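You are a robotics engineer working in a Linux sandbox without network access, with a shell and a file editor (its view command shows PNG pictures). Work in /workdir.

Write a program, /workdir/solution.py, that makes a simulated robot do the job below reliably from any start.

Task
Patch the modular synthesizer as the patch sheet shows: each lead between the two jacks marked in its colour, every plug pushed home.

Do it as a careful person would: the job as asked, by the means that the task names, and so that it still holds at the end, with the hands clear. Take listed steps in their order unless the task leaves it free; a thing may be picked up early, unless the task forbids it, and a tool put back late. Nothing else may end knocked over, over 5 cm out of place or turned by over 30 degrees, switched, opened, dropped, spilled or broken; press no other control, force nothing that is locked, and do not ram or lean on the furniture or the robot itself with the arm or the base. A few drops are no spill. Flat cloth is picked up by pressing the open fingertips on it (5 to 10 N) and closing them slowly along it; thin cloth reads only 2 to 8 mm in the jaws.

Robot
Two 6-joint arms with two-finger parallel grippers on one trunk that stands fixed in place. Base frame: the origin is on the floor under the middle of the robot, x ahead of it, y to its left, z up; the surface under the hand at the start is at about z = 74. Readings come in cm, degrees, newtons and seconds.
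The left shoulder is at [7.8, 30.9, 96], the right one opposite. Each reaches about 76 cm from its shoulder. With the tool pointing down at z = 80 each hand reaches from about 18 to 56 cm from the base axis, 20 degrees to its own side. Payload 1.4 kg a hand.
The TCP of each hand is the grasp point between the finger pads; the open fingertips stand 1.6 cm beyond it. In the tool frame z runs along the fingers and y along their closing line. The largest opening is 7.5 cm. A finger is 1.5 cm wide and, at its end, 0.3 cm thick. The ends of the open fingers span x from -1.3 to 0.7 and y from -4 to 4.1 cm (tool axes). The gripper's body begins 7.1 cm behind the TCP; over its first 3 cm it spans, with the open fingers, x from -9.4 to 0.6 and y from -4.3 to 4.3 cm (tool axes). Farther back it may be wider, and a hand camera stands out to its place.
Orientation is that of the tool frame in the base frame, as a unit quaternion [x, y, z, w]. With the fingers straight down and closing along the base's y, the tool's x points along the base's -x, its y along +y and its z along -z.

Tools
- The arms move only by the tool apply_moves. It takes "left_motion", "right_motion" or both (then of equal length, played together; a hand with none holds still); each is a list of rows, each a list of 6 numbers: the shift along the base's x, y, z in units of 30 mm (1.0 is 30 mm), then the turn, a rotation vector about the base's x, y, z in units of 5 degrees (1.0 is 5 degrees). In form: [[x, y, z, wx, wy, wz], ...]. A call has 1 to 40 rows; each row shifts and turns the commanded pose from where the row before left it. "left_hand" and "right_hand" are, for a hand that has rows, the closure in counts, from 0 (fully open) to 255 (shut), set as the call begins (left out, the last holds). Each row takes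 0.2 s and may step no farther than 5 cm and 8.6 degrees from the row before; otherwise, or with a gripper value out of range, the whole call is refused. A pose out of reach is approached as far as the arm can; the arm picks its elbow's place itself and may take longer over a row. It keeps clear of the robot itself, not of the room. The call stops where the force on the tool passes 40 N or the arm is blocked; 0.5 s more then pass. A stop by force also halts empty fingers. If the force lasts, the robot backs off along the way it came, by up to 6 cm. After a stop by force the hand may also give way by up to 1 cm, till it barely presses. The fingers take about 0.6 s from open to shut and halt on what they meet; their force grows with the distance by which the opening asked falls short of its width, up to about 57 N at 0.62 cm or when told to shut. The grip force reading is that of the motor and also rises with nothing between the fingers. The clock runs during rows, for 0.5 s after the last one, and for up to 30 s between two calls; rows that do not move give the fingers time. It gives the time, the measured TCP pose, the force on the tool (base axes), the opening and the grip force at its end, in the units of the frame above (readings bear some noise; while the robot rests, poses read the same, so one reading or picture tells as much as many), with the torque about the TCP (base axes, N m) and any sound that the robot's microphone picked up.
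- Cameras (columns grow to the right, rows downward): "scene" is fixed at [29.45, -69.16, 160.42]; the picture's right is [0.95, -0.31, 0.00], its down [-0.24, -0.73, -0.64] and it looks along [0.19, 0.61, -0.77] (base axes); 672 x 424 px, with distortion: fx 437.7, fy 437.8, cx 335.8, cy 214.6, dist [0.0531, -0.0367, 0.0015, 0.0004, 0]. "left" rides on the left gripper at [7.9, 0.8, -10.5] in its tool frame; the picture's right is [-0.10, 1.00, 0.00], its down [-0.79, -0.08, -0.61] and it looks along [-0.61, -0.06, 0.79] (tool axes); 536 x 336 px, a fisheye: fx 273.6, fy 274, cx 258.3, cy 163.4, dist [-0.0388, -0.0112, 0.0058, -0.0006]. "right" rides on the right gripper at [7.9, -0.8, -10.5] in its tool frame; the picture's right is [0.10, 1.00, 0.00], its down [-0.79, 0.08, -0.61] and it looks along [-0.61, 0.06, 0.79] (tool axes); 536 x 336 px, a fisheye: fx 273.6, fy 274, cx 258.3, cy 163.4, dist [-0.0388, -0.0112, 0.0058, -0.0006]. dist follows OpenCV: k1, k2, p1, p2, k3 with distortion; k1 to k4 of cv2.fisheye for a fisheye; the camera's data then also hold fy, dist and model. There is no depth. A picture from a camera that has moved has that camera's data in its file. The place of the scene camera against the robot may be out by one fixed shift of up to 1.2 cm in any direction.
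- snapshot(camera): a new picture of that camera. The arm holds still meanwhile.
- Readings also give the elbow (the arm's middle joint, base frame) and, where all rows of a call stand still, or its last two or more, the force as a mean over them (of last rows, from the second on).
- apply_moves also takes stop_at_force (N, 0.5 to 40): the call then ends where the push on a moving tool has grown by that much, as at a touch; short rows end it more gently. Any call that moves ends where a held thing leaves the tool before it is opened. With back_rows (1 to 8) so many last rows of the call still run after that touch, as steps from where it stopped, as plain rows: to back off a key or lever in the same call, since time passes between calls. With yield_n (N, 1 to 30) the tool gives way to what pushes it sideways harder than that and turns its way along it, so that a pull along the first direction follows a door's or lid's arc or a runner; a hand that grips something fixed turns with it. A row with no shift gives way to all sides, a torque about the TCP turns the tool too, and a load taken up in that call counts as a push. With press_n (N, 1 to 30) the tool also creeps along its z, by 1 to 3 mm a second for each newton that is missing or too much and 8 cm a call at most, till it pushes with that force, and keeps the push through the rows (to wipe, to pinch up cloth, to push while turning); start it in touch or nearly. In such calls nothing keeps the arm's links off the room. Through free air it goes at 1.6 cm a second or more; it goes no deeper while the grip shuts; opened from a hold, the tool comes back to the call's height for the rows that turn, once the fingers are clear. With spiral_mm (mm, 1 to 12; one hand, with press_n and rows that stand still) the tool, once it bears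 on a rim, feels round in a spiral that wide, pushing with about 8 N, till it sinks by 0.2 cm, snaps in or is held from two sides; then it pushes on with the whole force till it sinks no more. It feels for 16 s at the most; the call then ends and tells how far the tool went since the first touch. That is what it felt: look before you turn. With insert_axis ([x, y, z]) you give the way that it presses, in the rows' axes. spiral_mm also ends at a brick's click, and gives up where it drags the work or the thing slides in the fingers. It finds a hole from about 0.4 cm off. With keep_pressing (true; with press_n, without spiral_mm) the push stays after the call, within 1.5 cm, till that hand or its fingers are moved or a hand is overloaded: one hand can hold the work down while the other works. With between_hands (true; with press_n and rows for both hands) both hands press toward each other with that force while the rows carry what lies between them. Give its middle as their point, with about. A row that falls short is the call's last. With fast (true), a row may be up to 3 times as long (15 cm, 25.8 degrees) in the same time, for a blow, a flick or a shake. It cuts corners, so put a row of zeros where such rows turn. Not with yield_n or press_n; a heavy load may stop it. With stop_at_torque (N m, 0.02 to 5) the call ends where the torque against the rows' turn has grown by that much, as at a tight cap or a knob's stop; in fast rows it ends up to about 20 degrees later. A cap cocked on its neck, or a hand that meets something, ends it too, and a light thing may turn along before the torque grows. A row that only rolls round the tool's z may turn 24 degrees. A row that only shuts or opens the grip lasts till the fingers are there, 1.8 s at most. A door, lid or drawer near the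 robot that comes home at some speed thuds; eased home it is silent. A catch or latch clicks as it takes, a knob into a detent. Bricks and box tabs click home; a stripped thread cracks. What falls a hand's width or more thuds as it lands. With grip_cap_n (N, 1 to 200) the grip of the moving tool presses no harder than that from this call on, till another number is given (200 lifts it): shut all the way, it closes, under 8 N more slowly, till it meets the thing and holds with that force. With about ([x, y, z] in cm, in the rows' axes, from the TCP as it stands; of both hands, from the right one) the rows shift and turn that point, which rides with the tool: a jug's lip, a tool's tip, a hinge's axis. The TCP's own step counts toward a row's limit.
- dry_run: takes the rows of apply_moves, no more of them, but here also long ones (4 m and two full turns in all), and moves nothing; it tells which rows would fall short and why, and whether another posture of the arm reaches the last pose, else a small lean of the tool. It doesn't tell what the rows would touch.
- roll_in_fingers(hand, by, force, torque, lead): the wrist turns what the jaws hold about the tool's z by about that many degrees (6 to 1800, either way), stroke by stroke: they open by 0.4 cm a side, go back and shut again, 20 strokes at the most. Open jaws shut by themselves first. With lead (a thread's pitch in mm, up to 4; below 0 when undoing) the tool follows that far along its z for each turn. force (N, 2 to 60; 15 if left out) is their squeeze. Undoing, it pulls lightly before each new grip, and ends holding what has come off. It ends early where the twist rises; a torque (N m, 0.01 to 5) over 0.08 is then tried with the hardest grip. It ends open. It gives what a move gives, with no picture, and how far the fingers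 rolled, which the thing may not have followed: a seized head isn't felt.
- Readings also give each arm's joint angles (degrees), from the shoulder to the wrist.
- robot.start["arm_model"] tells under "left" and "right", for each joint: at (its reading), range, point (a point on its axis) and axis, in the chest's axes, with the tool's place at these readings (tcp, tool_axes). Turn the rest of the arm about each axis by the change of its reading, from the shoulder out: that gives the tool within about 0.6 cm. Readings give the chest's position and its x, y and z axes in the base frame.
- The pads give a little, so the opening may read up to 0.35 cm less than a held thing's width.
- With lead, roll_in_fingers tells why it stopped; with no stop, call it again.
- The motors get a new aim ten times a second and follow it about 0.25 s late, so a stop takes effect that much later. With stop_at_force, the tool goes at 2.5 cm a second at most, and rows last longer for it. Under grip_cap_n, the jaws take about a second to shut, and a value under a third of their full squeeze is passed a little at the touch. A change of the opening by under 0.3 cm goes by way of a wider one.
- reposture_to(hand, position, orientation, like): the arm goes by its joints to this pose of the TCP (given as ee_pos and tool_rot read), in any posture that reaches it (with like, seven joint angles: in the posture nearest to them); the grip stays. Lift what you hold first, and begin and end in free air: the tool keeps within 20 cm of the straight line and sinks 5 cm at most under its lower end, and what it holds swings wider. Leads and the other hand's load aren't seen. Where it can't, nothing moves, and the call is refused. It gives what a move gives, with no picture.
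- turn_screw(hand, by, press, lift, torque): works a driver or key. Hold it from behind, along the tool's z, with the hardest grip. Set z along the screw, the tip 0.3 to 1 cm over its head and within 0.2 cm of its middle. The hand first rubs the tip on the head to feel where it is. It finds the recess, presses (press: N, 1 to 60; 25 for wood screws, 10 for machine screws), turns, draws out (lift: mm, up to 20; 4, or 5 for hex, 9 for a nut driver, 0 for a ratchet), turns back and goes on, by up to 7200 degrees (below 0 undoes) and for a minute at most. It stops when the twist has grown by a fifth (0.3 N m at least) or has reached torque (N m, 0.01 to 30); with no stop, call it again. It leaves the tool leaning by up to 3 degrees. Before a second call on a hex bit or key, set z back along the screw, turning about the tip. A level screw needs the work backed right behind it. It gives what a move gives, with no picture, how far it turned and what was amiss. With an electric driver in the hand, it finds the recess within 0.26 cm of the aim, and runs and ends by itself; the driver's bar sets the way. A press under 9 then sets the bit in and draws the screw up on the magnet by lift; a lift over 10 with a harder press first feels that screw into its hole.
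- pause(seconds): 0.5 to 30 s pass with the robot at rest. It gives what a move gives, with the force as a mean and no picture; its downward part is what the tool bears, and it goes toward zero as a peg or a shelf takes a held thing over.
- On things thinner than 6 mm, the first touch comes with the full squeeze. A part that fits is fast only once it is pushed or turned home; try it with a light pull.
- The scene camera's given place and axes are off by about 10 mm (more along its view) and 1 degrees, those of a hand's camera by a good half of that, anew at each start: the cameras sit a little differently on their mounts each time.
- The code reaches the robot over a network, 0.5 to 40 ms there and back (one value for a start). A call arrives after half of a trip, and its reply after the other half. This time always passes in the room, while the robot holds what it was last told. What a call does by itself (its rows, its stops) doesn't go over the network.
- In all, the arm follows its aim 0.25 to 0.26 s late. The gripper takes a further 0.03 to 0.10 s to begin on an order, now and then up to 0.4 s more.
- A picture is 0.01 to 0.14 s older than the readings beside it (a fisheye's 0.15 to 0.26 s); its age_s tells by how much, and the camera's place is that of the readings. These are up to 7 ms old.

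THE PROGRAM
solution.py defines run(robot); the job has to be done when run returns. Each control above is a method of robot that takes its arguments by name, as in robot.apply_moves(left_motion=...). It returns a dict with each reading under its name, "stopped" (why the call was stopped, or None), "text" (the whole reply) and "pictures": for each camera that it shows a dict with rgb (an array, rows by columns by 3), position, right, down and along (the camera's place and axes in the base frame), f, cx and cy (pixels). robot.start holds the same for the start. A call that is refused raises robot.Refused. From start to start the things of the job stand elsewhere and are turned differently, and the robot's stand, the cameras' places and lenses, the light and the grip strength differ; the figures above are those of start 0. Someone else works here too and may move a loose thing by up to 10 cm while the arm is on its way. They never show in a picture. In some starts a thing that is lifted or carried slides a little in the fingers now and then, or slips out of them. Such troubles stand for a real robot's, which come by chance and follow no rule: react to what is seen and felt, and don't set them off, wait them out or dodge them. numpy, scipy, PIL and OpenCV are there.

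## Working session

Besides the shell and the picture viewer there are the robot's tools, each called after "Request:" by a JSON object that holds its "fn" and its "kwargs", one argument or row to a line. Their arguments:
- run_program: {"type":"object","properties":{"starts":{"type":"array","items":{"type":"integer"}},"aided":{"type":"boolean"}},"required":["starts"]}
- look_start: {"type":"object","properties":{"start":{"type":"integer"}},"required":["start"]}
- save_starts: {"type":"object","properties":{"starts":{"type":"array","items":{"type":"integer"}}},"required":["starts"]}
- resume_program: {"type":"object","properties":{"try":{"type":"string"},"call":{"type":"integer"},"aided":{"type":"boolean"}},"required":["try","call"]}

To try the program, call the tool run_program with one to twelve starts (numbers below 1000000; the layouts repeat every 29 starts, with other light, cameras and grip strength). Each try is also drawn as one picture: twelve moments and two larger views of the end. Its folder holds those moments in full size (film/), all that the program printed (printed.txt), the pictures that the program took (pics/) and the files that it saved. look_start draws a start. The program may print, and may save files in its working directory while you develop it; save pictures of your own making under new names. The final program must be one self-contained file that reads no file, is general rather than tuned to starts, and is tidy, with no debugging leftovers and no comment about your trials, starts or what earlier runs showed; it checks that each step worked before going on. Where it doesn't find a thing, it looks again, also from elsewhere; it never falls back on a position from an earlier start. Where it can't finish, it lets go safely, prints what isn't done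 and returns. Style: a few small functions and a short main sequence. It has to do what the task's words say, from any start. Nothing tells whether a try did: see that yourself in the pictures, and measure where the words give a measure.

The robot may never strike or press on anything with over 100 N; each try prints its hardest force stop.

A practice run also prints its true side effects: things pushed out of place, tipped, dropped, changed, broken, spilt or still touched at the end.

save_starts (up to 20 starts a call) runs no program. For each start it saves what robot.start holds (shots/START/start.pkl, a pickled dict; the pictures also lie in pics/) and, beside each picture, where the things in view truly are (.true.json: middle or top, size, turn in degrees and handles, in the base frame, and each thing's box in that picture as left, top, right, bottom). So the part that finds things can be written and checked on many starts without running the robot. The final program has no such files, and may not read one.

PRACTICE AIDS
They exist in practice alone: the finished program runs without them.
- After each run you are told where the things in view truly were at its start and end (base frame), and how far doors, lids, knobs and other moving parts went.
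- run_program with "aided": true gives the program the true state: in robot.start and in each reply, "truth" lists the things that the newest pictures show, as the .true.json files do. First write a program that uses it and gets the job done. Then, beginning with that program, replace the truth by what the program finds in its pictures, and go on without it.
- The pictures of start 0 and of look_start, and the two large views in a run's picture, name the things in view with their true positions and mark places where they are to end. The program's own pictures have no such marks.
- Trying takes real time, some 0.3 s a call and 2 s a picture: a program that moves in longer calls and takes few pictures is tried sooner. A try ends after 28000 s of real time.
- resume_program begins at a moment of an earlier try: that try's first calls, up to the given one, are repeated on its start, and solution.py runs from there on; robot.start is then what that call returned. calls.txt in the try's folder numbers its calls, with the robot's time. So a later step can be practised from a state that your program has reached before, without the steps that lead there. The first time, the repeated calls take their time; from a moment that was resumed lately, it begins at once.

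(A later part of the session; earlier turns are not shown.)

Request:
{"fn": "run_program", "kwargs": {
  "starts": [0],
  "aided": true
}}

```text
start 0: the program ran to its end; ended at 15 s after 19 calls; force stops 0; side effects: none; picture: runs/003_start0/film.png
truly, at the start (base frame, cm): red patch lead middle [36.5, 34.0, 75.2]; red plug middle [51.1, 36.1, 75.6], turned -90.0 degrees; red plug middle [51.1, 31.9, 75.6], turned -90.0 degrees; blue patch lead middle [34.8, -25.9, 75.2]; blue plug middle [49.3, -23.3, 75.6], turned -88.0 degrees; blue plug middle [49.5, -27.5, 75.6], turned -88.0 degrees; yellow patch lead middle [36.5, 25.6, 75.2]; yellow plug middle [51.1, 27.7, 75.6], turned -90.0 degrees; green patch lead middle [36.5, 42.4, 75.2]; green plug middle [51.1, 44.5, 75.6], turned -90.0 degrees; green plug middle [51.1, 40.3, 75.6], turned -90.0 degrees; purple patch lead middle [35.5, -42.7, 75.2]; purple plug middle [50.0, -40.0, 75.6], turned -88.0 degrees; purple plug middle [50.1, -44.2, 75.6], turned -88.0 degrees; orange patch lead middle [35.1, -34.3, 75.2]; orange plug middle [49.6, -31.7, 75.6], turned -88.0 degrees
truly, at the end (base frame, cm): red patch lead middle [36.5, 34.0, 75.2]; red plug middle [51.1, 36.1, 75.6], turned -90.0 degrees; red plug middle [51.1, 31.9, 75.6], turned -90.0 degrees; blue patch lead middle [34.8, -25.9, 75.2]; blue plug middle [49.3, -23.3, 75.6], turned -88.0 degrees; blue plug middle [49.5, -27.5, 75.6], turned -88.0 degrees; yellow patch lead middle [36.5, 25.6, 75.2]; yellow plug middle [51.1, 27.7, 75.6], turned -90.0 degrees; yellow plug middle [51.1, 23.5, 75.6], turned -90.0 degrees; green patch lead middle [36.5, 42.4, 75.2]; green plug middle [51.1, 44.5, 75.6], turned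 -90.0 degrees; green plug middle [51.1, 40.3, 75.6], turned -90.0 degrees; purple patch lead middle [35.5, -42.7, 75.2]; purple plug middle [50.0, -40.0, 75.6], turned -88.0 degrees; purple plug middle [50.1, -44.2, 75.6], turned -88.0 degrees; orange patch lead middle [35.1, -34.3, 75.2]
/workdir/runs/003_start0 True ['Refused', 'start']
go left 6 dt 1.63 err [-0.14  0.26  0.16] [-0.23 -0.34 -1.26] None [-7.9, 0.1, -4.7] [-0.4, 20.2, 0.0, 75.7, 83.8, 89.8, -1.7] [] 1.8
clock: 1.8
left_ee_pos: [37.86, 30.26, 100.16]
left_tool_rot: [0.011, 1.0, -0.002, 0.003]
left_wrist_force: [-7.9, 0.1, -4.7]
left_moment: [0.05, -0.01, -0.08]
left_width: 7.46
left_gripper_force: 0.1
left_joint angles: [-0.4, 20.2, 0.0, 75.7, 83.8, 89.8, -1.7]
left_elbow: [17.0, 30.4, 120.85]
right_ee_pos: [23.55, -48.87, 101.99]
right_tool_rot: [0.005, 1.0, -0.007, 0.002]
right_wrist_force: [0.2, 0.4, 0.5]
right_moment: [0.03, 0.01, -0.02]
right_width: 7.51
right_gripper_force: 0.0
right_joint angles: [-40.5, 3.7, 0.0, 91.7, 83.9, 90.5, -39.9]
right_elbow: [8.71, -32.6, 122.39]
left joints allow a turn about the tool's z of: [120.0, -120.0]
chest position: [-0.0, -0.0, 96.02]
chest axes: [[1.0, 0.0, 0.0], [0.0, 1.0, 0.0], [0.0, 0.0, 1.0]]
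snap left 1.38 None
taken dict_keys(['stopped', 'text', 'taken', 'truth', 'pictures'])
go left 9 dt 1.57 err [-0.21  7.44  0.05] [-0.8  -0.69 -0.92] None [-8.8, 4.4, -5.4] [25.8, 29.9, 0.0, 61.9, 87.2, 89.6, 24.9] [] 3.7
snap left 1.32 None
go left 4 dt 1.13 err [-0.29  7.78  1.08] [-0.8  -0.34 -0.8 ] None [-0.3, 1.3, 1.8] [33.0, 30.2, 0.0, 77.3, 71.7, 89.6, 32.2] [] 5.1
snap left 1.58 None
snap scene 0.83 None
go left 5 dt 1.2 err [-0.46  7.38 -0.69] [-0.91  1.76 -0.13] None [5.7, -3.5, 3.8] [37.1, 16.0, 0.0, 77.6, 62.8, 105.8, 33.9] [] 6.7
snap left 1.33 None
go left 4 dt 1.52 err [0.15 7.18 0.38] [-1.21 -2.77  0.98] None [-8.0, 5.0, -5.2] [30.1, 36.7, 0.0, 46.2, 67.9, 105.3, 27.4] [] 8.1
snap left 1.53 None
go left 1 dt 1.02 err [-0.24  7.39  0.27] [-0.48 -1.47  0.46] None [-7.6, 4.2, -3.4] [30.1, 37.0, 0.0, 45.4, 69.6, 105.0, 26.9] [] 9.2
snap left 1.31 None
go left 1 dt 0.72 err [-0.24  7.39  0.27] [-0.48 -1.47  0.46] None [-9.3, 4.5, -5.1] [30.1, 37.0, 0.0, 45.4, 69.6, 105.0, 26.9] [] 10.2
snap left 1.51 None
go left 11 dt 2.67 err [ 0.07  7.53 -0.52] [ 0.48 -0.28  1.25] None [-1.1, -1.3, -1.6] [-11.1, 18.8, 0.0, 79.1, 62.0, 87.1, -9.4] [] 13.1
snap left 1.29 None
go left 6 dt 1.53 err [-0.36  7.41  0.68] [0.01 0.42 0.58] None [0.1, -1.0, 2.0] [-15.8, 32.1, 0.0, 93.9, 35.0, 85.0, -14.4] [] 14.9
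snap left 1.28 None
```

```bash
cd /workdir; ls runs/003_start0 runs/003_start0/*/; cat runs/003_start0/calls.txt | cut -c1-200; cat > tools.py <<'EOF'
import cv2, numpy as np, sys, glob
def mont(files, out, cols=2, scale=1.0, crop=None):
    ims=[cv2.imread(f) if isinstance(f,str) else f for f in files]
    if crop: ims=[i[crop[1]:crop[3],crop[0]:crop[2]] for i in ims]
    ims=[cv2.resize(i,None,fx=scale,fy=scale,interpolation=cv2.INTER_CUBIC if scale>1 else cv2.INTER_AREA) if scale!=1 else i for i in ims]
    h=max(i.shape[0] for i in ims); w=max(i.shape[1] for i in ims)
    rows=-(-len(ims)//cols); M=np.zeros((rows*h,cols*w,3),np.uint8)
    for k,i in enumerate(ims):
        i=i.copy()
        if isinstance(files[k],str): cv2.putText(i,files[k].split('/')[-1][:-4],(3,14),0,0.5,(0,255,255),1)
        M[k//cols*h:k//cols*h+i.shape[0],k%cols*w:k%cols*w+i.shape[1]]=i
    cv2.imwrite(out,M)
EOF
python3 -c "
from tools import *
f=sorted(glob.glob('runs/003_start0/pics/*left.png')); print(f)
mont(f[-8:],'tmp/a.png',2,1.3)"
```

```text
runs/003_start0:
calls.txt
film
film.png
log.pkl
pics
printed.txt
solution.py

runs/003_start0/film/:
00_0s.png
01_0s.png
02_5s.png
03_5s.png
04_5s.png
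05_5s.png
06_5s.png
07_10s.png
08_10s.png
09_10s.png
10_15s.png
11_15s.png

runs/003_start0/pics/:
000_left.json
000_left.png
000_right.json
000_right.png
000_scene.json
000_scene.png
002_left.json
002_left.png
004_left.json
004_left.png
007_left.json
007_left.png
008_scene.json
008_scene.png
010_left.json
010_left.png
012_left.json
012_left.png
014_left.json
014_left.png
017_left.json
017_left.png
019_left.json
019_left.png
021_left.json
021_left.png
1 1.8 s apply_moves
2 1.8 s snapshot
3 3.7 s apply_moves
4 3.8 s snapshot
5 5.1 s apply_moves
6 5.1 s snapshot
7 5.1 s snapshot
8 6.7 s apply_moves
9 6.7 s snapshot
10 8.1 s apply_moves
11 8.1 s snapshot
12 9.2 s apply_moves
13 9.2 s snapshot
14 10.2 s apply_moves
15 10.2 s snapshot
16 13.1 s apply_moves
17 13.1 s snapshot
18 14.9 s apply_moves
19 14.9 s snapshot
['runs/003_start0/pics/000_left.png', 'runs/003_start0/pics/002_left.png', 'runs/003_start0/pics/004_left.png', 'runs/003_start0/pics/007_left.png', 'runs/003_start0/pics/010_left.png', 'runs/003_start0/pics/012_left.png', 'runs/003_start0/pics/014_left.png', 'runs/003_start0/pics/017_left.png', 'runs/003_start0/pics/019_left.png', 'runs/003_start0/pics/021_left.png']
```

View /workdir/tmp/a.png

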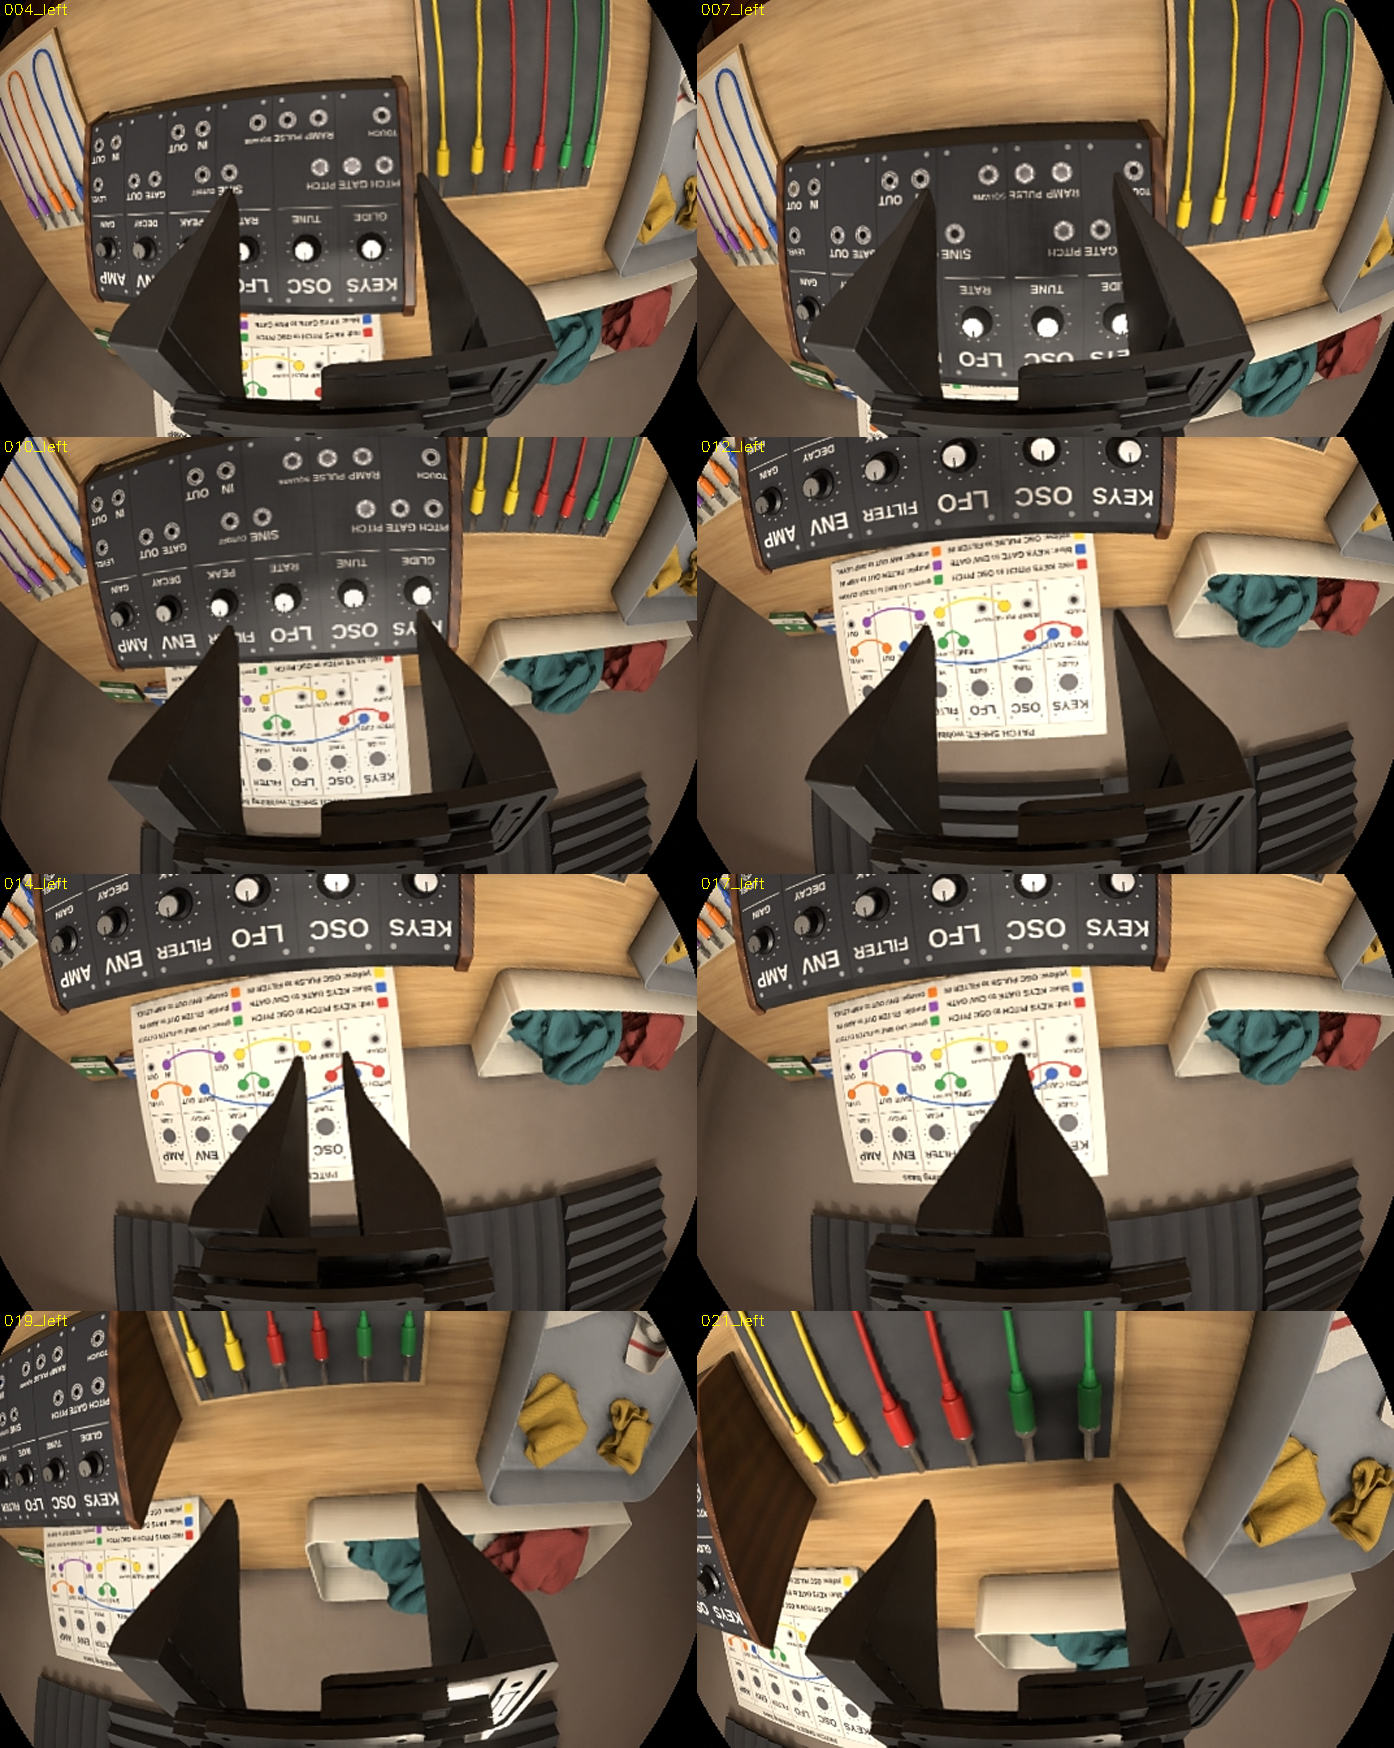

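```bash
cd /workdir; cat > lib.py <<'EOF'
import numpy as np, cv2, pickle, json
from scipy.spatial.transform import Rotation as Rot
DOWN = np.diag([-1.0, 1.0, -1.0])
def orient(pitch, yaw=0.0, roll=0.0):
    return Rot.from_euler('ZYX', [yaw, -pitch, roll], degrees=True).as_matrix() @ DOWN
class Cam:
    def __init__(s, d):
        s.d=d; s.rgb=d.get('rgb'); s.p=np.array(d['position'],float)
        R=np.array([d['right'],d['down'],d['along']],float).T
        u,_,vt=np.linalg.svd(R); s.R=u@vt
        s.K=np.array([[d['f'],0,d['cx']],[0,d['fy'],d['cy']],[0,0,1.]]); s.k=np.array(d['dist'],float); s.fish=d['model']=='fisheye'
    def pix(s,X):
        X=np.asarray(X,float); x,y,z=X[...,0],X[...,1],X[...,2]
        if s.fish:
            r=np.hypot(x,y)+1e-12; t=np.arctan2(r,z); t2=t*t
            g=t*(1+t2*(s.k[0]+t2*(s.k[1]+t2*(s.k[2]+t2*s.k[3]))))/r
            u,v=x*g,y*g
        else:
            x,y=x/z,y/z; r2=x*x+y*y; g=1+r2*(s.k[0]+r2*(s.k[1]+r2*s.k[4]))
            u=x*g+2*s.k[2]*x*y+s.k[3]*(r2+2*x*x); v=y*g+s.k[2]*(r2+2*y*y)+2*s.k[3]*x*y
        return np.stack([s.K[0,0]*u+s.K[0,2],s.K[1,1]*v+s.K[1,2]],-1)
    def project(s,P): return s.pix((np.asarray(P,float)-s.p)@s.R)
    def ray_c(s,uv):
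        uv=np.asarray(uv,float); sh=uv.shape[:-1]; q=uv.reshape(-1,1,2)
        if s.fish:
            m=(q[:,0]-s.K[:2,2])/np.diag(s.K)[:2]; r=np.linalg.norm(m,axis=1)+1e-12; t=r.copy()
            for _ in range(12):
                t2=t*t; t=r/(1+t2*(s.k[0]+t2*(s.k[1]+t2*(s.k[2]+t2*s.k[3]))))
            d=np.c_[m/r[:,None]*np.sin(t)[:,None],np.cos(t)]
        else:
            n=cv2.undistortPoints(q,s.K,s.k)[:,0]; d=np.c_[n,np.ones(len(n))]; d/=np.linalg.norm(d,axis=1)[:,None]
        return d.reshape(sh+(3,))
    def ray(s,uv): return s.ray_c(uv)@s.R.T
    def on_z(s,uv,z):
        d=s.ray(uv); return s.p+d*((z-s.p[2])/d[...,2])[...,None]
def load(png):
    d=json.load(open(png[:-4]+'.json')); d['rgb']=cv2.imread(png)[:,:,::-1].copy(); return Cam(d)
class Kin:
    def __init__(s,m,chest=(0,0,96.)):
        k=[0,1,3,4,5,6]
        s.at=np.array(m['at'])[k]; s.lim=np.array(m['range'])[k]; s.pt=np.array(m['point'])[k]+chest; s.ax=np.array(m['axis'])[k]
        s.ax/=np.linalg.norm(s.ax,axis=1)[:,None]
        s.p0=np.array(m['tcp'])+chest; u,_,vt=np.linalg.svd(np.array(m['tool_axes']).T); s.R0=u@vt
    def fk(s,q,full=False):
        R=np.eye(3); t=np.zeros(3); A=[];P=[]
        for a,p,d in zip(s.ax,s.pt,np.radians(q-s.at)):
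            A.append(R@a); P.append(R@p+t)
            Q=cv2.Rodrigues(a*d)[0]; t=R@(p-Q@p)+t; R=R@Q
        p=R@s.p0+t
        return (p,R@s.R0,np.array(A),np.array(P)) if full else (p,R@s.R0)
    def ik(s,p,R,q=None,n=40):
        q=np.array([0,30,70,40,90,0.]) if q is None else np.array(q,float)
        for _ in range(n):
            x,Q,A,P=s.fk(q,True)
            e=np.r_[p-x,20*cv2.Rodrigues(R@Q.T)[0].ravel()]
            if e@e<1e-4: break
            J=np.r_[np.cross(A,x-P).T,20*A.T]
            dq=np.degrees(np.linalg.solve(J.T@J+1.0*np.eye(6),J.T@e)); dq*=min(1,25/np.abs(dq).max())
            q=np.clip(q+dq,s.lim[:,0],s.lim[:,1])
        return q,np.linalg.norm(e)
EOF
python3 -c "
from lib import *
s=pickle.load(open('shots/0/start.pkl','rb'))
K=Kin(s['arm_model']['left']); KR=Kin(s['arm_model']['right'])
print(K.fk(np.array([30.1, 37.0, 45.4, 69.6, 105.0, 26.9]))[0], 'vs', 49.76,7.39,103.27)
print(K.fk(np.array([-15.8, 32.1, 93.9, 35.0, 85.0, -14.4]))[0], 'vs', 47.64,41.41,84.68)
np.set_printoptions(precision=1,suppress=True)
for p,o in [((48,34,76.5),(45,)),((48,34,76.5),(30,)),((52,64.5,76.5),(45,)),((39,69.5,76.5),(45,)),((42,-16,76.5),(45,)),((36,10,83),(-10,)),((36,-12,83),(-10,)),((36,-12,88),(-10,)),((36,-12,90),(0,))]:
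    print(p,o,K.ik(np.array(p),orient(*o)))
# poses to photograph the right hand with the left
for p,o in [((36,-5,100),(0,0,0)),((36,-5,100),(45,0,0))]: print(KR.ik(np.array(p),orient(*o)))
for p,o in [((30,12,104),(50,-60,0)),((30,12,104),(50,-80,0)),((32,12,106),(50,-70,0))]: print(K.ik(np.array(p),orient(*o)))
"

```

```text
[ 49.73065871   7.40613919 103.25037537] vs 49.76 7.39 103.27
[47.64160316 41.41709083 84.67420618] vs 47.64 41.41 84.68
(48, 34, 76.5) (45,) (array([ -6.8,  31.6, 132.3, -28.7,  85.2,  -4.8]), np.float64(0.0009150916785529014))
(48, 34, 76.5) (30,) (array([ -6.1,  33.9, 116.6,  -0.4,  87. ,  -5.3]), np.float64(0.0031788380547958716))
(52, 64.5, 76.5) (45,) (array([-42.7,  58.5,  74.8,  10.4,  61.3, -33.1]), np.float64(0.003549173324655421))
(39, 69.5, 76.5) (45,) (array([-58.3,  50.9,  88.6,  12.8,  53. , -48.9]), np.float64(0.0010407464955253024))
(42, -16, 76.5) (45,) (array([ 59.3,  67.2,  55.8,  30. , 127.4,  49.9]), np.float64(0.0010692668034562925))
(36, 10, 83) (-10,) (array([28.3, 43. , 82.7, 63.2, 85.3, 27.9]), np.float64(0.0004505090945586549))
(36, -12, 83) (-10,) (array([48.4, 82.4,  7.4, 88. , 82.4, 48.5]), np.float64(3.3088548607365906))
(36, -12, 88) (-10,) (array([48.4, 78.8,  3.5, 88. , 82.4, 48.6]), np.float64(4.618908452750397))
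(36, -12, 90) (0,) (array([50.6, 60.5, 33.8, 78.4, 89.9, 51. ]), np.float64(3.7749411759052207))
(array([36. , 38.5, 48. , 88. , 90. , 36. ]), np.float64(2.996294996950131))
(array([ 49.5,   3.6, 103.1,  40.3, 122.5,  39.6]), np.float64(0.001024209861498206))
(array([ 26.3, -24.6, 120.8,  39. ,  64.9, -23.2]), np.float64(0.002191402991682182))
(array([ 20.3, -15.6, 112.6,  52. ,  48.6, -47.7]), np.float64(0.0021060533978674253))
(array([ 21. , -15.7, 109.3,  48.4,  54.7, -36.4]), np.float64(0.0007818145873077543))
```

```bash
cd /workdir; cat > dev.py <<'EOF'
import numpy as np, time, os, pickle
from lib import *
class Arm:
    def __init__(s, robot, side):
        s.robot, s.side = robot, side; s.log=[]
        s.take(robot.start); s.cp, s.cR = s.p.copy(), s.R.copy()
    def take(s, r):
        s.r = r
        s.p = np.array(r[s.side + '_ee_pos']); s.R = Rot.from_quat(r[s.side + '_tool_rot']).as_matrix()
        s.q=np.array(r[s.side+'_joint angles'])[[0,1,3,4,5,6]]; s.w=r[s.side+'_width']
    def go(s, p=None, R=None, hand=None, n=None, verbose=False, **kw):
        p=s.cp if p is None else p; R=s.cR if R is None else R
        d = np.array(p) - s.cp; w = Rot.from_matrix(R @ s.cR.T).as_rotvec(degrees=True)
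        n = n or int(max(1, np.ceil(np.linalg.norm(d) / 3), np.ceil(np.linalg.norm(w) / 6)))
        rows = [list(d / n / 3) + list(w / n / 5)] * n
        if hand is not None: kw[s.side+'_hand']=hand
        t = time.time()
        r = s.robot.apply_moves(**{s.side + '_motion': rows}, **kw)
        s.take(r); s.cp, s.cR = np.array(p, float), R
        print('go', s.side, n, 'dt', round(time.time() - t, 1), 'p',s.p,'err', np.round(s.p - s.cp, 2), np.round(Rot.from_matrix(s.R @ R.T).as_rotvec(degrees=True), 1), r['stopped'], 'F',r[s.side + '_wrist_force'], 'w',s.w, r[s.side+'_gripper_force'], r['clock'])
        extra=[l for l in r['text'].split('\n') if not l.startswith(('left_','right_','clock','chest','left joints','right joints'))]
        if extra: print('   ',extra, [k for k in r if not k.startswith(('left','right','clock','chest'))])
        return r
    def snap(s,c=None):
        r=s.robot.snapshot(camera=c or s.side)
        s.log.append(dict(cam=r['pictures'][c or s.side],p=s.p,R=s.R,q=s.q,w=s.w,truth=r.get('truth'),side=s.side,name=c or s.side))
        return Cam(r['pictures'][c or s.side])
EOF
cat > solution.py <<'EOF'
import sys; sys.path.insert(0,'/workdir')
from dev import *
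def run(robot):
    L, R = Arm(robot, 'left'), Arm(robot, 'right')
    L.go([38, 25, 100], orient(15))
    for p,o in [((38,8,98),(10,0)),((38,0,98),(10,0)),((38,-6,97),(10,-10)),((36,-6,93),(5,-10)),((36,3,92),(0,0)),((36,10,92),(0,0)),((40,10,97),(0,0)),((40,3,100),(25,0)),((40,10,98),(10,-30)),((40,0,98),(15,-40)),((38,5,98),(10,20)),((50,0,104),(55,0)),((56,0,106),(60,0))]:
        L.go(p,orient(*o)); L.snap()
    L.go([42, 20, 108], orient(40,-40))
    L.go([38, 16, 108], orient(35,-80))
    R.go([38,-30,100],orient(20))
    R.go([42,-8,101],orient(20)); L.snap(); R.snap()
    R.go(hand=207); L.snap(); R.snap()
    R.go([42,-6,101],orient(20,60)); L.snap()
    R.go([40,-6,101],orient(15,100)); L.snap()
    R.go(hand=0); L.snap()
    R.go([42,-8,101],orient(30,40)); L.snap()
    R.go([42,-8,101],orient(30,-30)); L.snap()
    pickle.dump(L.log+R.log, open('log.pkl', 'wb'))
EOF
```

```text
(no output)
```

Request:
{"fn": "run_program", "kwargs": {
  "starts": [0]
}}

```text
start 0: the program ran to its end; ended at 43 s after 46 calls; force stops 0; side effects: none; picture: runs/004_start0/film.png
truly, at the start (base frame, cm): red patch lead middle [36.5, 34.0, 75.2]; red plug middle [51.1, 36.1, 75.6], turned -90.0 degrees; red plug middle [51.1, 31.9, 75.6], turned -90.0 degrees; blue patch lead middle [34.8, -25.9, 75.2]; blue plug middle [49.3, -23.3, 75.6], turned -88.0 degrees; blue plug middle [49.5, -27.5, 75.6], turned -88.0 degrees; yellow patch lead middle [36.5, 25.6, 75.2]; yellow plug middle [51.1, 27.7, 75.6], turned -90.0 degrees; green patch lead middle [36.5, 42.4, 75.2]; green plug middle [51.1, 44.5, 75.6], turned -90.0 degrees; green plug middle [51.1, 40.3, 75.6], turned -90.0 degrees; purple patch lead middle [35.5, -42.7, 75.2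]; purple plug middle [50.0, -40.0, 75.6], turned -88.0 degrees; purple plug middle [50.1, -44.2, 75.6], turned -88.0 degrees; orange patch lead middle [35.1, -34.3, 75.2]; orange plug middle [49.6, -31.7, 75.6], turned -88.0 degrees
truly, at the end (base frame, cm): red patch lead middle [36.5, 34.0, 75.2]; red plug middle [51.1, 31.9, 75.6], turned -90.0 degrees; blue patch lead middle [34.8, -25.9, 75.2]; blue plug middle [49.3, -23.3, 75.6], turned -88.0 degrees; blue plug middle [49.5, -27.5, 75.6], turned -88.0 degrees; yellow patch lead middle [36.5, 25.6, 75.2]; yellow plug middle [51.1, 27.7, 75.6], turned -90.0 degrees; yellow plug middle [51.1, 23.5, 75.6], turned -90.0 degrees; green patch lead middle [36.5, 42.4, 75.2]; purple patch lead middle [35.5, -42.7, 75.2]; purple plug middle [50.0, -40.0, 75.6], turned -88.0 degrees; purple plug middle [50.1, -44.2, 75.6], turned -88.0 degrees; orange patch lead middle [35.1, -34.3, 75.2]; orange plug middle [49.6, -31.7, 75.6], turned -88.0 degrees; orange plug middle [49.8, -35.8, 75.6], turned -88.0 degrees; envelope decay knob middle [49.7, -8.6, 87.5], turned to 0.0 degrees (shut -135.0, open 135.0)
truly, parts that move: envelope decay knob turns from -135 (shut) to 135 (open) degrees: 0 at the start, 0 to 0 on the way, 0 at the end
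y 1.7 cm and 3.0 degrees)'] ['stopped', 'text', 'pictures']
go left 2 dt 1.0 p [36.04 -1.41 92.63] err [ 0.04  4.59 -0.37] [2.8 0.7 6.4] None F [8.2, -6.8, 2.1] w 7.46 0.1 6.8
go left 4 dt 1.1 p [35.99  6.93 91.99] err [-0.01  3.93 -0.01] [2.8 0.3 6.2] None F [7.4, -5.6, 1.4] w 7.46 0.1 8.1
go left 3 dt 1.1 p [35.76 13.59 92.32] err [-0.24  3.59  0.32] [2.2 0.7 7.2] None F [7.2, -3.9, 1.8] w 7.46 0.2 9.3
go left 3 dt 1.3 p [40.34 13.48 97.79] err [0.34 3.48 0.79] [ 0.3 -2.8  6.7] None F [-7.7, 2.6, -3.7] w 7.46 0.1 10.4
go left 5 dt 1.2 p [39.47  6.86 99.88] err [-0.53  3.86 -0.12] [-1.2  2.7  4.5] None F [7.3, -4.9, 4.9] w 7.46 0.1 12.0
go left 6 dt 1.4 p [39.91 13.73 98.75] err [-0.09  3.73  0.75] [-0.1 -1.6  8.3] None F [-8.0, 3.1, -3.9] w 7.46 0.1 13.8
go left 4 dt 1.3 p [39.51  4.57 98.89] err [-0.49  4.57  0.89] [-0.1  0.1  6. ] None F [-8.0, 6.0, -4.5] w 7.46 0.1 15.1
go left 11 dt 2.0 p [38.09  8.11 97.98] err [ 0.09  3.11 -0.02] [-0.3  0.4  3.7] None F [8.2, -5.5, 3.1] w 7.46 0.0 17.9
go left 9 dt 2.7 p [ 49.79   3.62 103.37] err [-0.21  3.62 -0.63] [-4.5  2.3  4.7] None F [7.7, -6.3, 4.2] w 7.46 0.0 20.3
go left 3 dt 1.2 p [ 55.11   3.94 106.55] err [-0.89  3.94  0.55] [-4.9  0.5  4.3] None F [-7.8, 4.9, -4.5] w 7.46 0.1 21.5
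go left 9 dt 2.1 p [ 42.7   23.87 107.56] err [ 0.7   3.87 -0.44] [-2.2  2.7  8.3] None F [-0.6, -0.6, -5.0] w 7.46 0.0 23.9
go left 7 dt 2.3 p [ 38.13  20.13 108.52] err [0.13 4.13 0.52] [-0.3  2.2  8. ] None F [-6.9, 0.8, -7.0] w 7.46 0.0 25.8
go right 8 dt 1.6 p [ 37.29 -30.07 100.32] err [-0.71 -0.07  0.32] [0.4 0.5 1.7] None F [-1.5, 0.1, 0.3] w 7.51 0.1 27.9
go right 8 dt 1.6 p [ 42.05  -7.95 101.04] err [0.05 0.05 0.04] [ 1.2 -0.9  1.5] None F [-5.6, -3.5, -3.7] w 7.51 0.1 30.0
go right 1 dt 1.2 p [ 41.77  -8.06 101.05] err [-0.23 -0.06  0.05] [ 0.7 -0.3  0.6] None F [-4.4, -2.9, -3.8] w 1.39 0.0 31.2
go right 10 dt 2.6 p [ 42.12  -6.32 101.31] err [ 0.12 -0.32  0.31] [ 0.1 -0.9 -2.9] None F [-10.0, -6.0, -6.2] w 1.39 0.0 33.8
go right 7 dt 1.7 p [ 40.18  -6.32 101.26] err [ 0.18 -0.32  0.26] [ 0.3 -1.  -2.8] None F [-7.5, -4.6, -3.8] w 1.39 0.0 35.8
go right 1 dt 1.0 p [ 40.38  -6.07 101.25] err [ 0.38 -0.07  0.25] [ 0.6 -1.5 -1. ] None F [-9.7, -7.1, -6.1] w 7.46 0.0 36.9
go right 11 dt 2.4 p [ 41.59  -7.72 100.34] err [-0.41  0.28 -0.66] [-1.1  1.4  2.6] None F [6.4, 4.4, 3.8] w 7.46 0.1 39.7
go right 12 dt 3.0 p [ 42.09  -7.82 101.17] err [0.09 0.18 0.17] [ 0.8 -0.1  2.3] None F [-6.4, -5.9, -3.9] w 7.46 0.0 42.6
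```

```bash
cd /workdir; head -8 runs/004_start0/printed.txt; python3 -c "
from tools import *
f=sorted(glob.glob('runs/004_start0/pics/*left.png')); print(len(f))
mont(f[-7:-1],'tmp/a.png',2,2,crop=(100,0,450,260))"
```

```text
go left 7 dt 1.8 p [ 37.14  25.27 100.03] err [-0.86  0.27  0.03] [-0.6  1.3 -1.6] None F [-5.5, 1.1, -3.0] w 7.46 0.1 2.0
go left 6 dt 1.8 p [38.12  8.04 98.13] err [0.12 0.04 0.13] [-1.1 -0.7 -1.4] None F [-6.2, 4.4, -3.3] w 7.46 0.0 3.7
go left 3 dt 1.3 p [38.31 -0.11 98.61] err [ 0.31 -0.11  0.61] [-2.  -1.  -1.2] None F [-6.5, 6.0, -4.8] w 7.46 0.0 4.8
go left 3 dt 0.9 p [37.77 -2.33 98.1 ] err [-0.23  3.67  1.1 ] [-1.4 -0.4  6.8] None F [-9.1, 9.3, -5.7] w 7.46 0.0 5.8
    ['left hand out of reach, approached as far as the arm can: row 2 (row 2: joint 4 at its end (1 is at the shoulder); short by 1.7 cm and 3.0 degrees)'] ['stopped', 'text', 'pictures']
go left 2 dt 1.0 p [36.04 -1.41 92.63] err [ 0.04  4.59 -0.37] [2.8 0.7 6.4] None F [8.2, -6.8, 2.1] w 7.46 0.1 6.8
go left 4 dt 1.1 p [35.99  6.93 91.99] err [-0.01  3.93 -0.01] [2.8 0.3 6.2] None F [7.4, -5.6, 1.4] w 7.46 0.1 8.1
go left 3 dt 1.1 p [35.76 13.59 92.32] err [-0.24  3.59  0.32] [2.2 0.7 7.2] None F [7.2, -3.9, 1.8] w 7.46 0.2 9.3
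21
```

View /workdir/tmp/a.png

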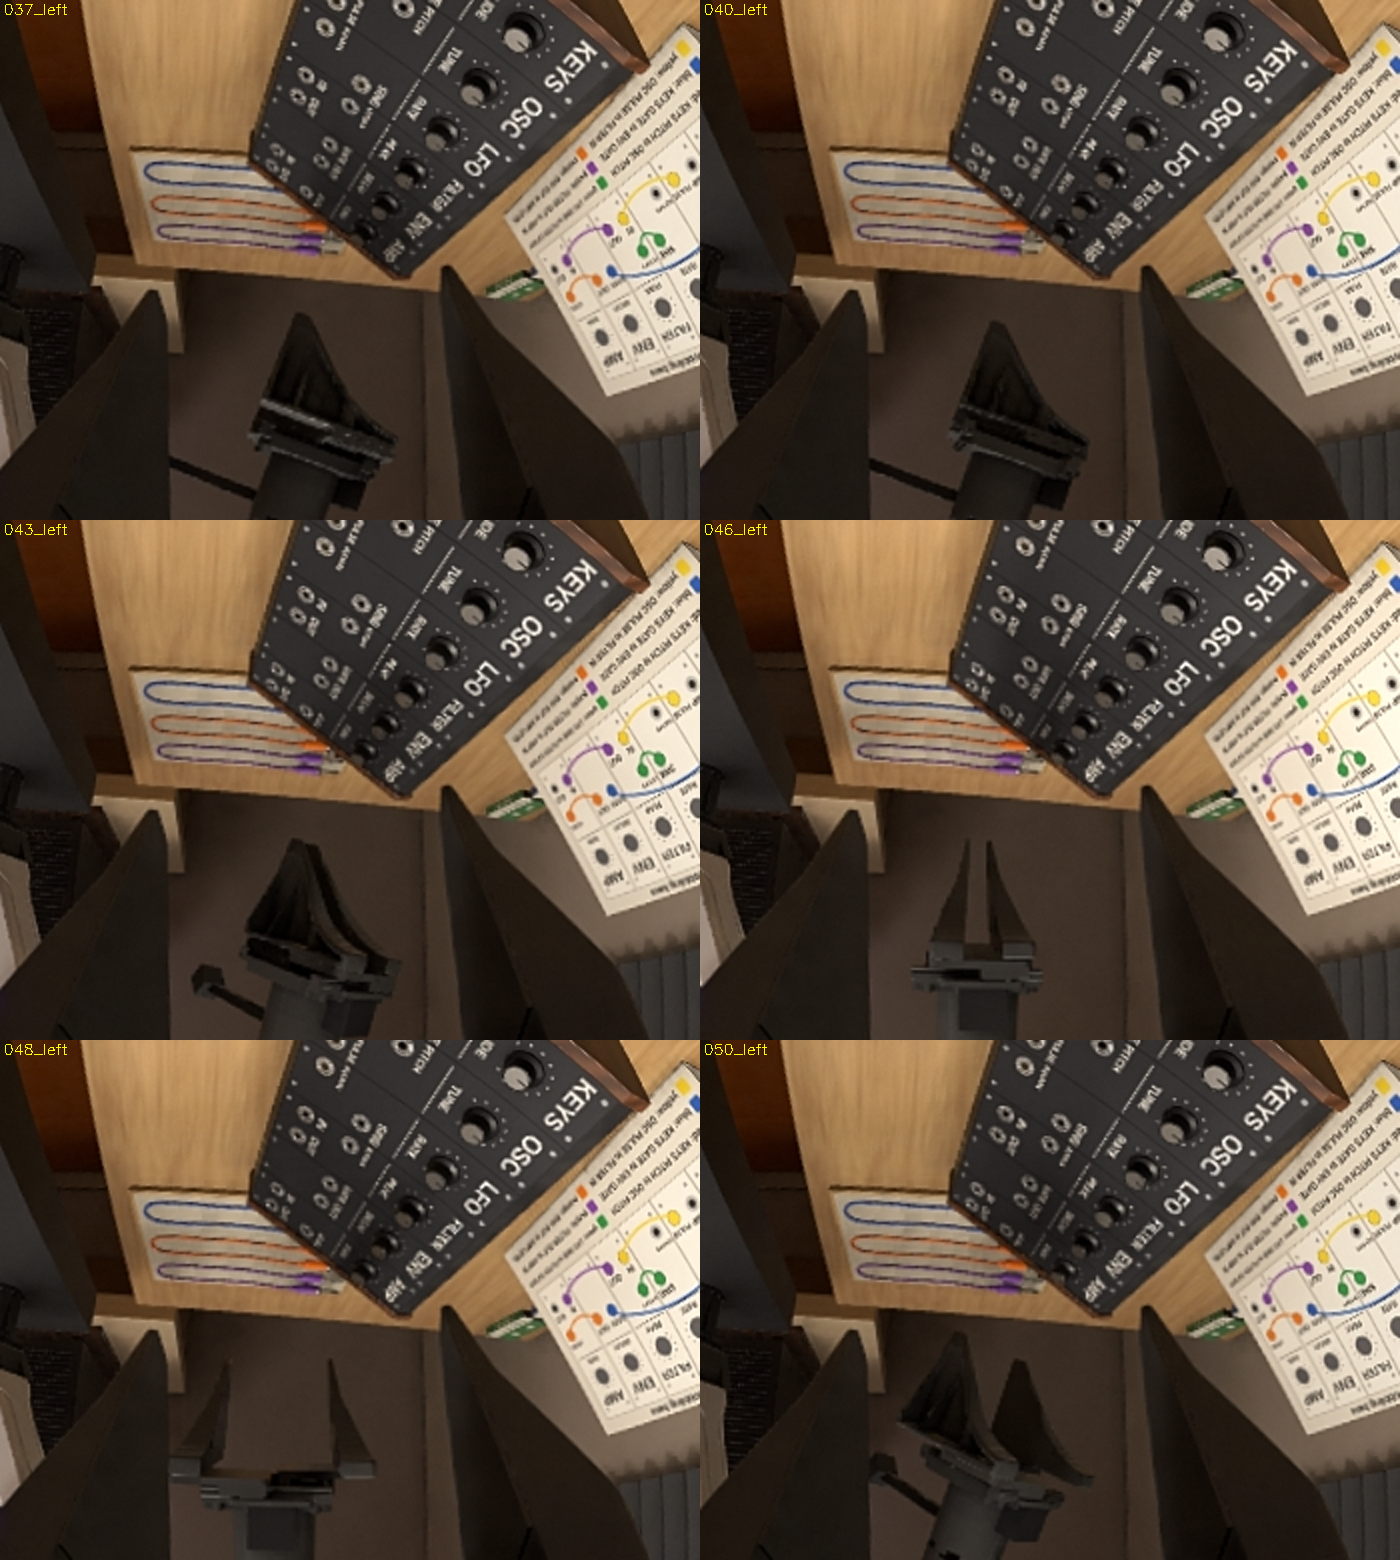

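```bash
cd /workdir; python3 -c "
from tools import *
f=sorted(glob.glob('runs/004_start0/pics/*left.png')); print(f)
mont([f[2]],'tmp/a.png',1,3,crop=(40,0,500,280))
mont([f[12],f[13]],'tmp/b.png',2,2.5,crop=(100,0,400,200))"
```

```text
['runs/004_start0/pics/000_left.png', 'runs/004_start0/pics/003_left.png', 'runs/004_start0/pics/005_left.png', 'runs/004_start0/pics/008_left.png', 'runs/004_start0/pics/010_left.png', 'runs/004_start0/pics/012_left.png', 'runs/004_start0/pics/014_left.png', 'runs/004_start0/pics/016_left.png', 'runs/004_start0/pics/019_left.png', 'runs/004_start0/pics/021_left.png', 'runs/004_start0/pics/023_left.png', 'runs/004_start0/pics/026_left.png', 'runs/004_start0/pics/028_left.png', 'runs/004_start0/pics/030_left.png', 'runs/004_start0/pics/037_left.png', 'runs/004_start0/pics/040_left.png', 'runs/004_start0/pics/043_left.png', 'runs/004_start0/pics/046_left.png', 'runs/004_start0/pics/048_left.png', 'runs/004_start0/pics/050_left.png', 'runs/004_start0/pics/053_left.png']
```

View /workdir/tmp/a.png

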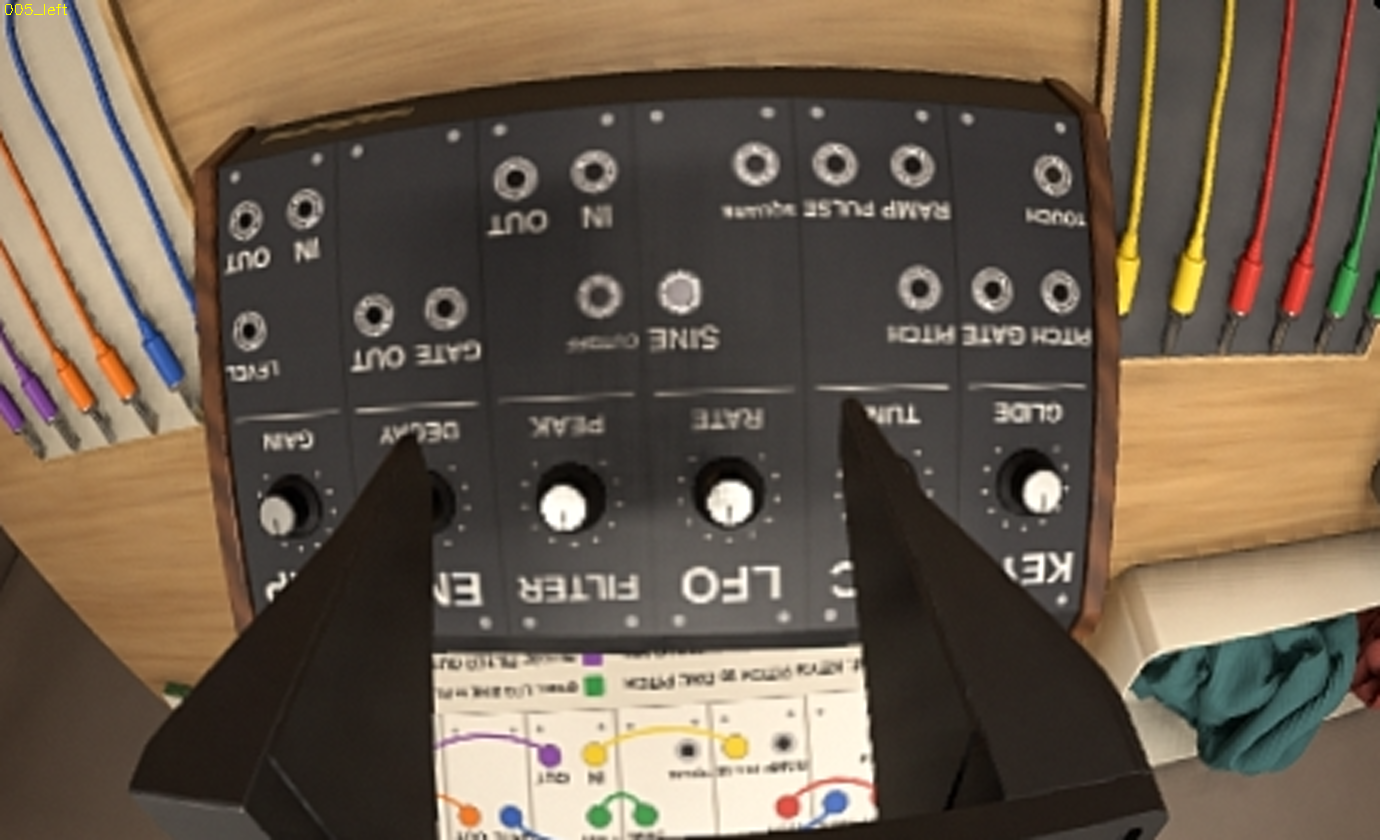

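View /workdir/tmp/b.png

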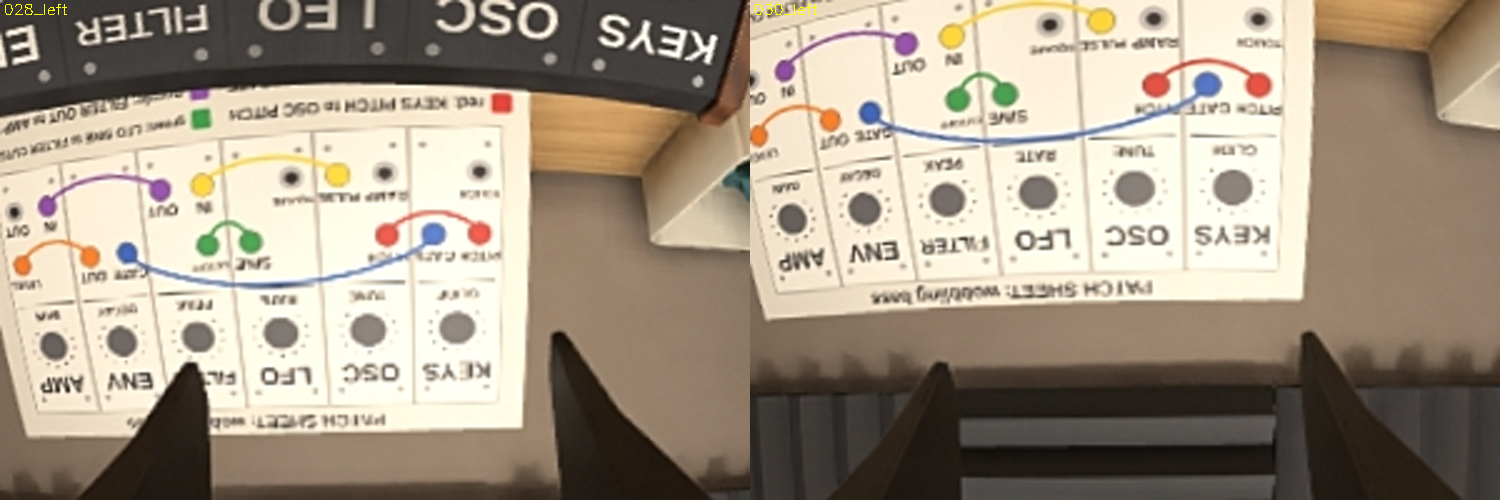

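```bash
cd /workdir; cat > a1.py <<'EOF'
from lib import *
from scipy.optimize import least_squares
np.set_printoptions(precision=2,suppress=True)
c=load('runs/004_start0/pics/005_left.png')
up={0:(1060,292),1:(992,289),2:(919,288),5:(680,291),6:(599,296),8:(445,308),9:(374,315),11:(249,330)}
lo={0:(1053,175),2:(913,165),3:(835,163),4:(756,163),6:(594,171),7:(515,178),10:(305,208),11:(246,219)}
uv=(np.array(list(up.values())+list(lo.values()))+.5)/3-.5+[40,0]
col=np.array(list(up)+list(lo)); row=np.r_[np.ones(8),np.zeros(8)]
R0=np.array([[0,-1,0],[np.cos(.6),0,np.sin(.6)],[-np.sin(.6),0,np.cos(.6)]]).T
def pose(x): return Rot.from_rotvec(x[:3]).as_matrix()@R0, x[3:6]
def f(x):
    R,t=pose(x); P=np.c_[(col-5.5)*2.8+x[7]*(col%2-.5),row*x[6],0*row]
    return (c.project(P@R.T+t)-uv).ravel()
r=least_squares(f,[0,0,0,40,0,80,4,0]); print(r.x,np.std(r.fun)); R,t=pose(r.x); print(R)
u,v=np.meshgrid(np.arange(-20,20,.03),np.arange(20,-5,-.03))
m=c.project(np.stack([u,v,0*u],-1)@R.T+t).astype(np.float32)
im=cv2.remap(c.rgb[:,:,::-1],m[...,0],m[...,1],cv2.INTER_CUBIC)
for k in range(-20,20,2): x=int((k+20)/.03); cv2.line(im,(x,0),(x,12),(0,255,0)); cv2.putText(im,str(k),(x,24),0,.4,(0,255,0))
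for k in range(-4,20,2): y=int((20-k)/.03); cv2.line(im,(0,y),(12,y),(0,255,0)); cv2.putText(im,str(k),(14,y),0,.4,(0,255,0))
cv2.imwrite('tmp/a.png',im)
EOF
python3 a1.py
```

```text
[ 0.   -0.05 -0.05 40.9  -1.56 81.4   4.45  0.01] 0.1155860529116049
[[-0.05  0.8  -0.6 ]
 [-1.   -0.04  0.02]
 [-0.    0.6   0.8 ]]
```

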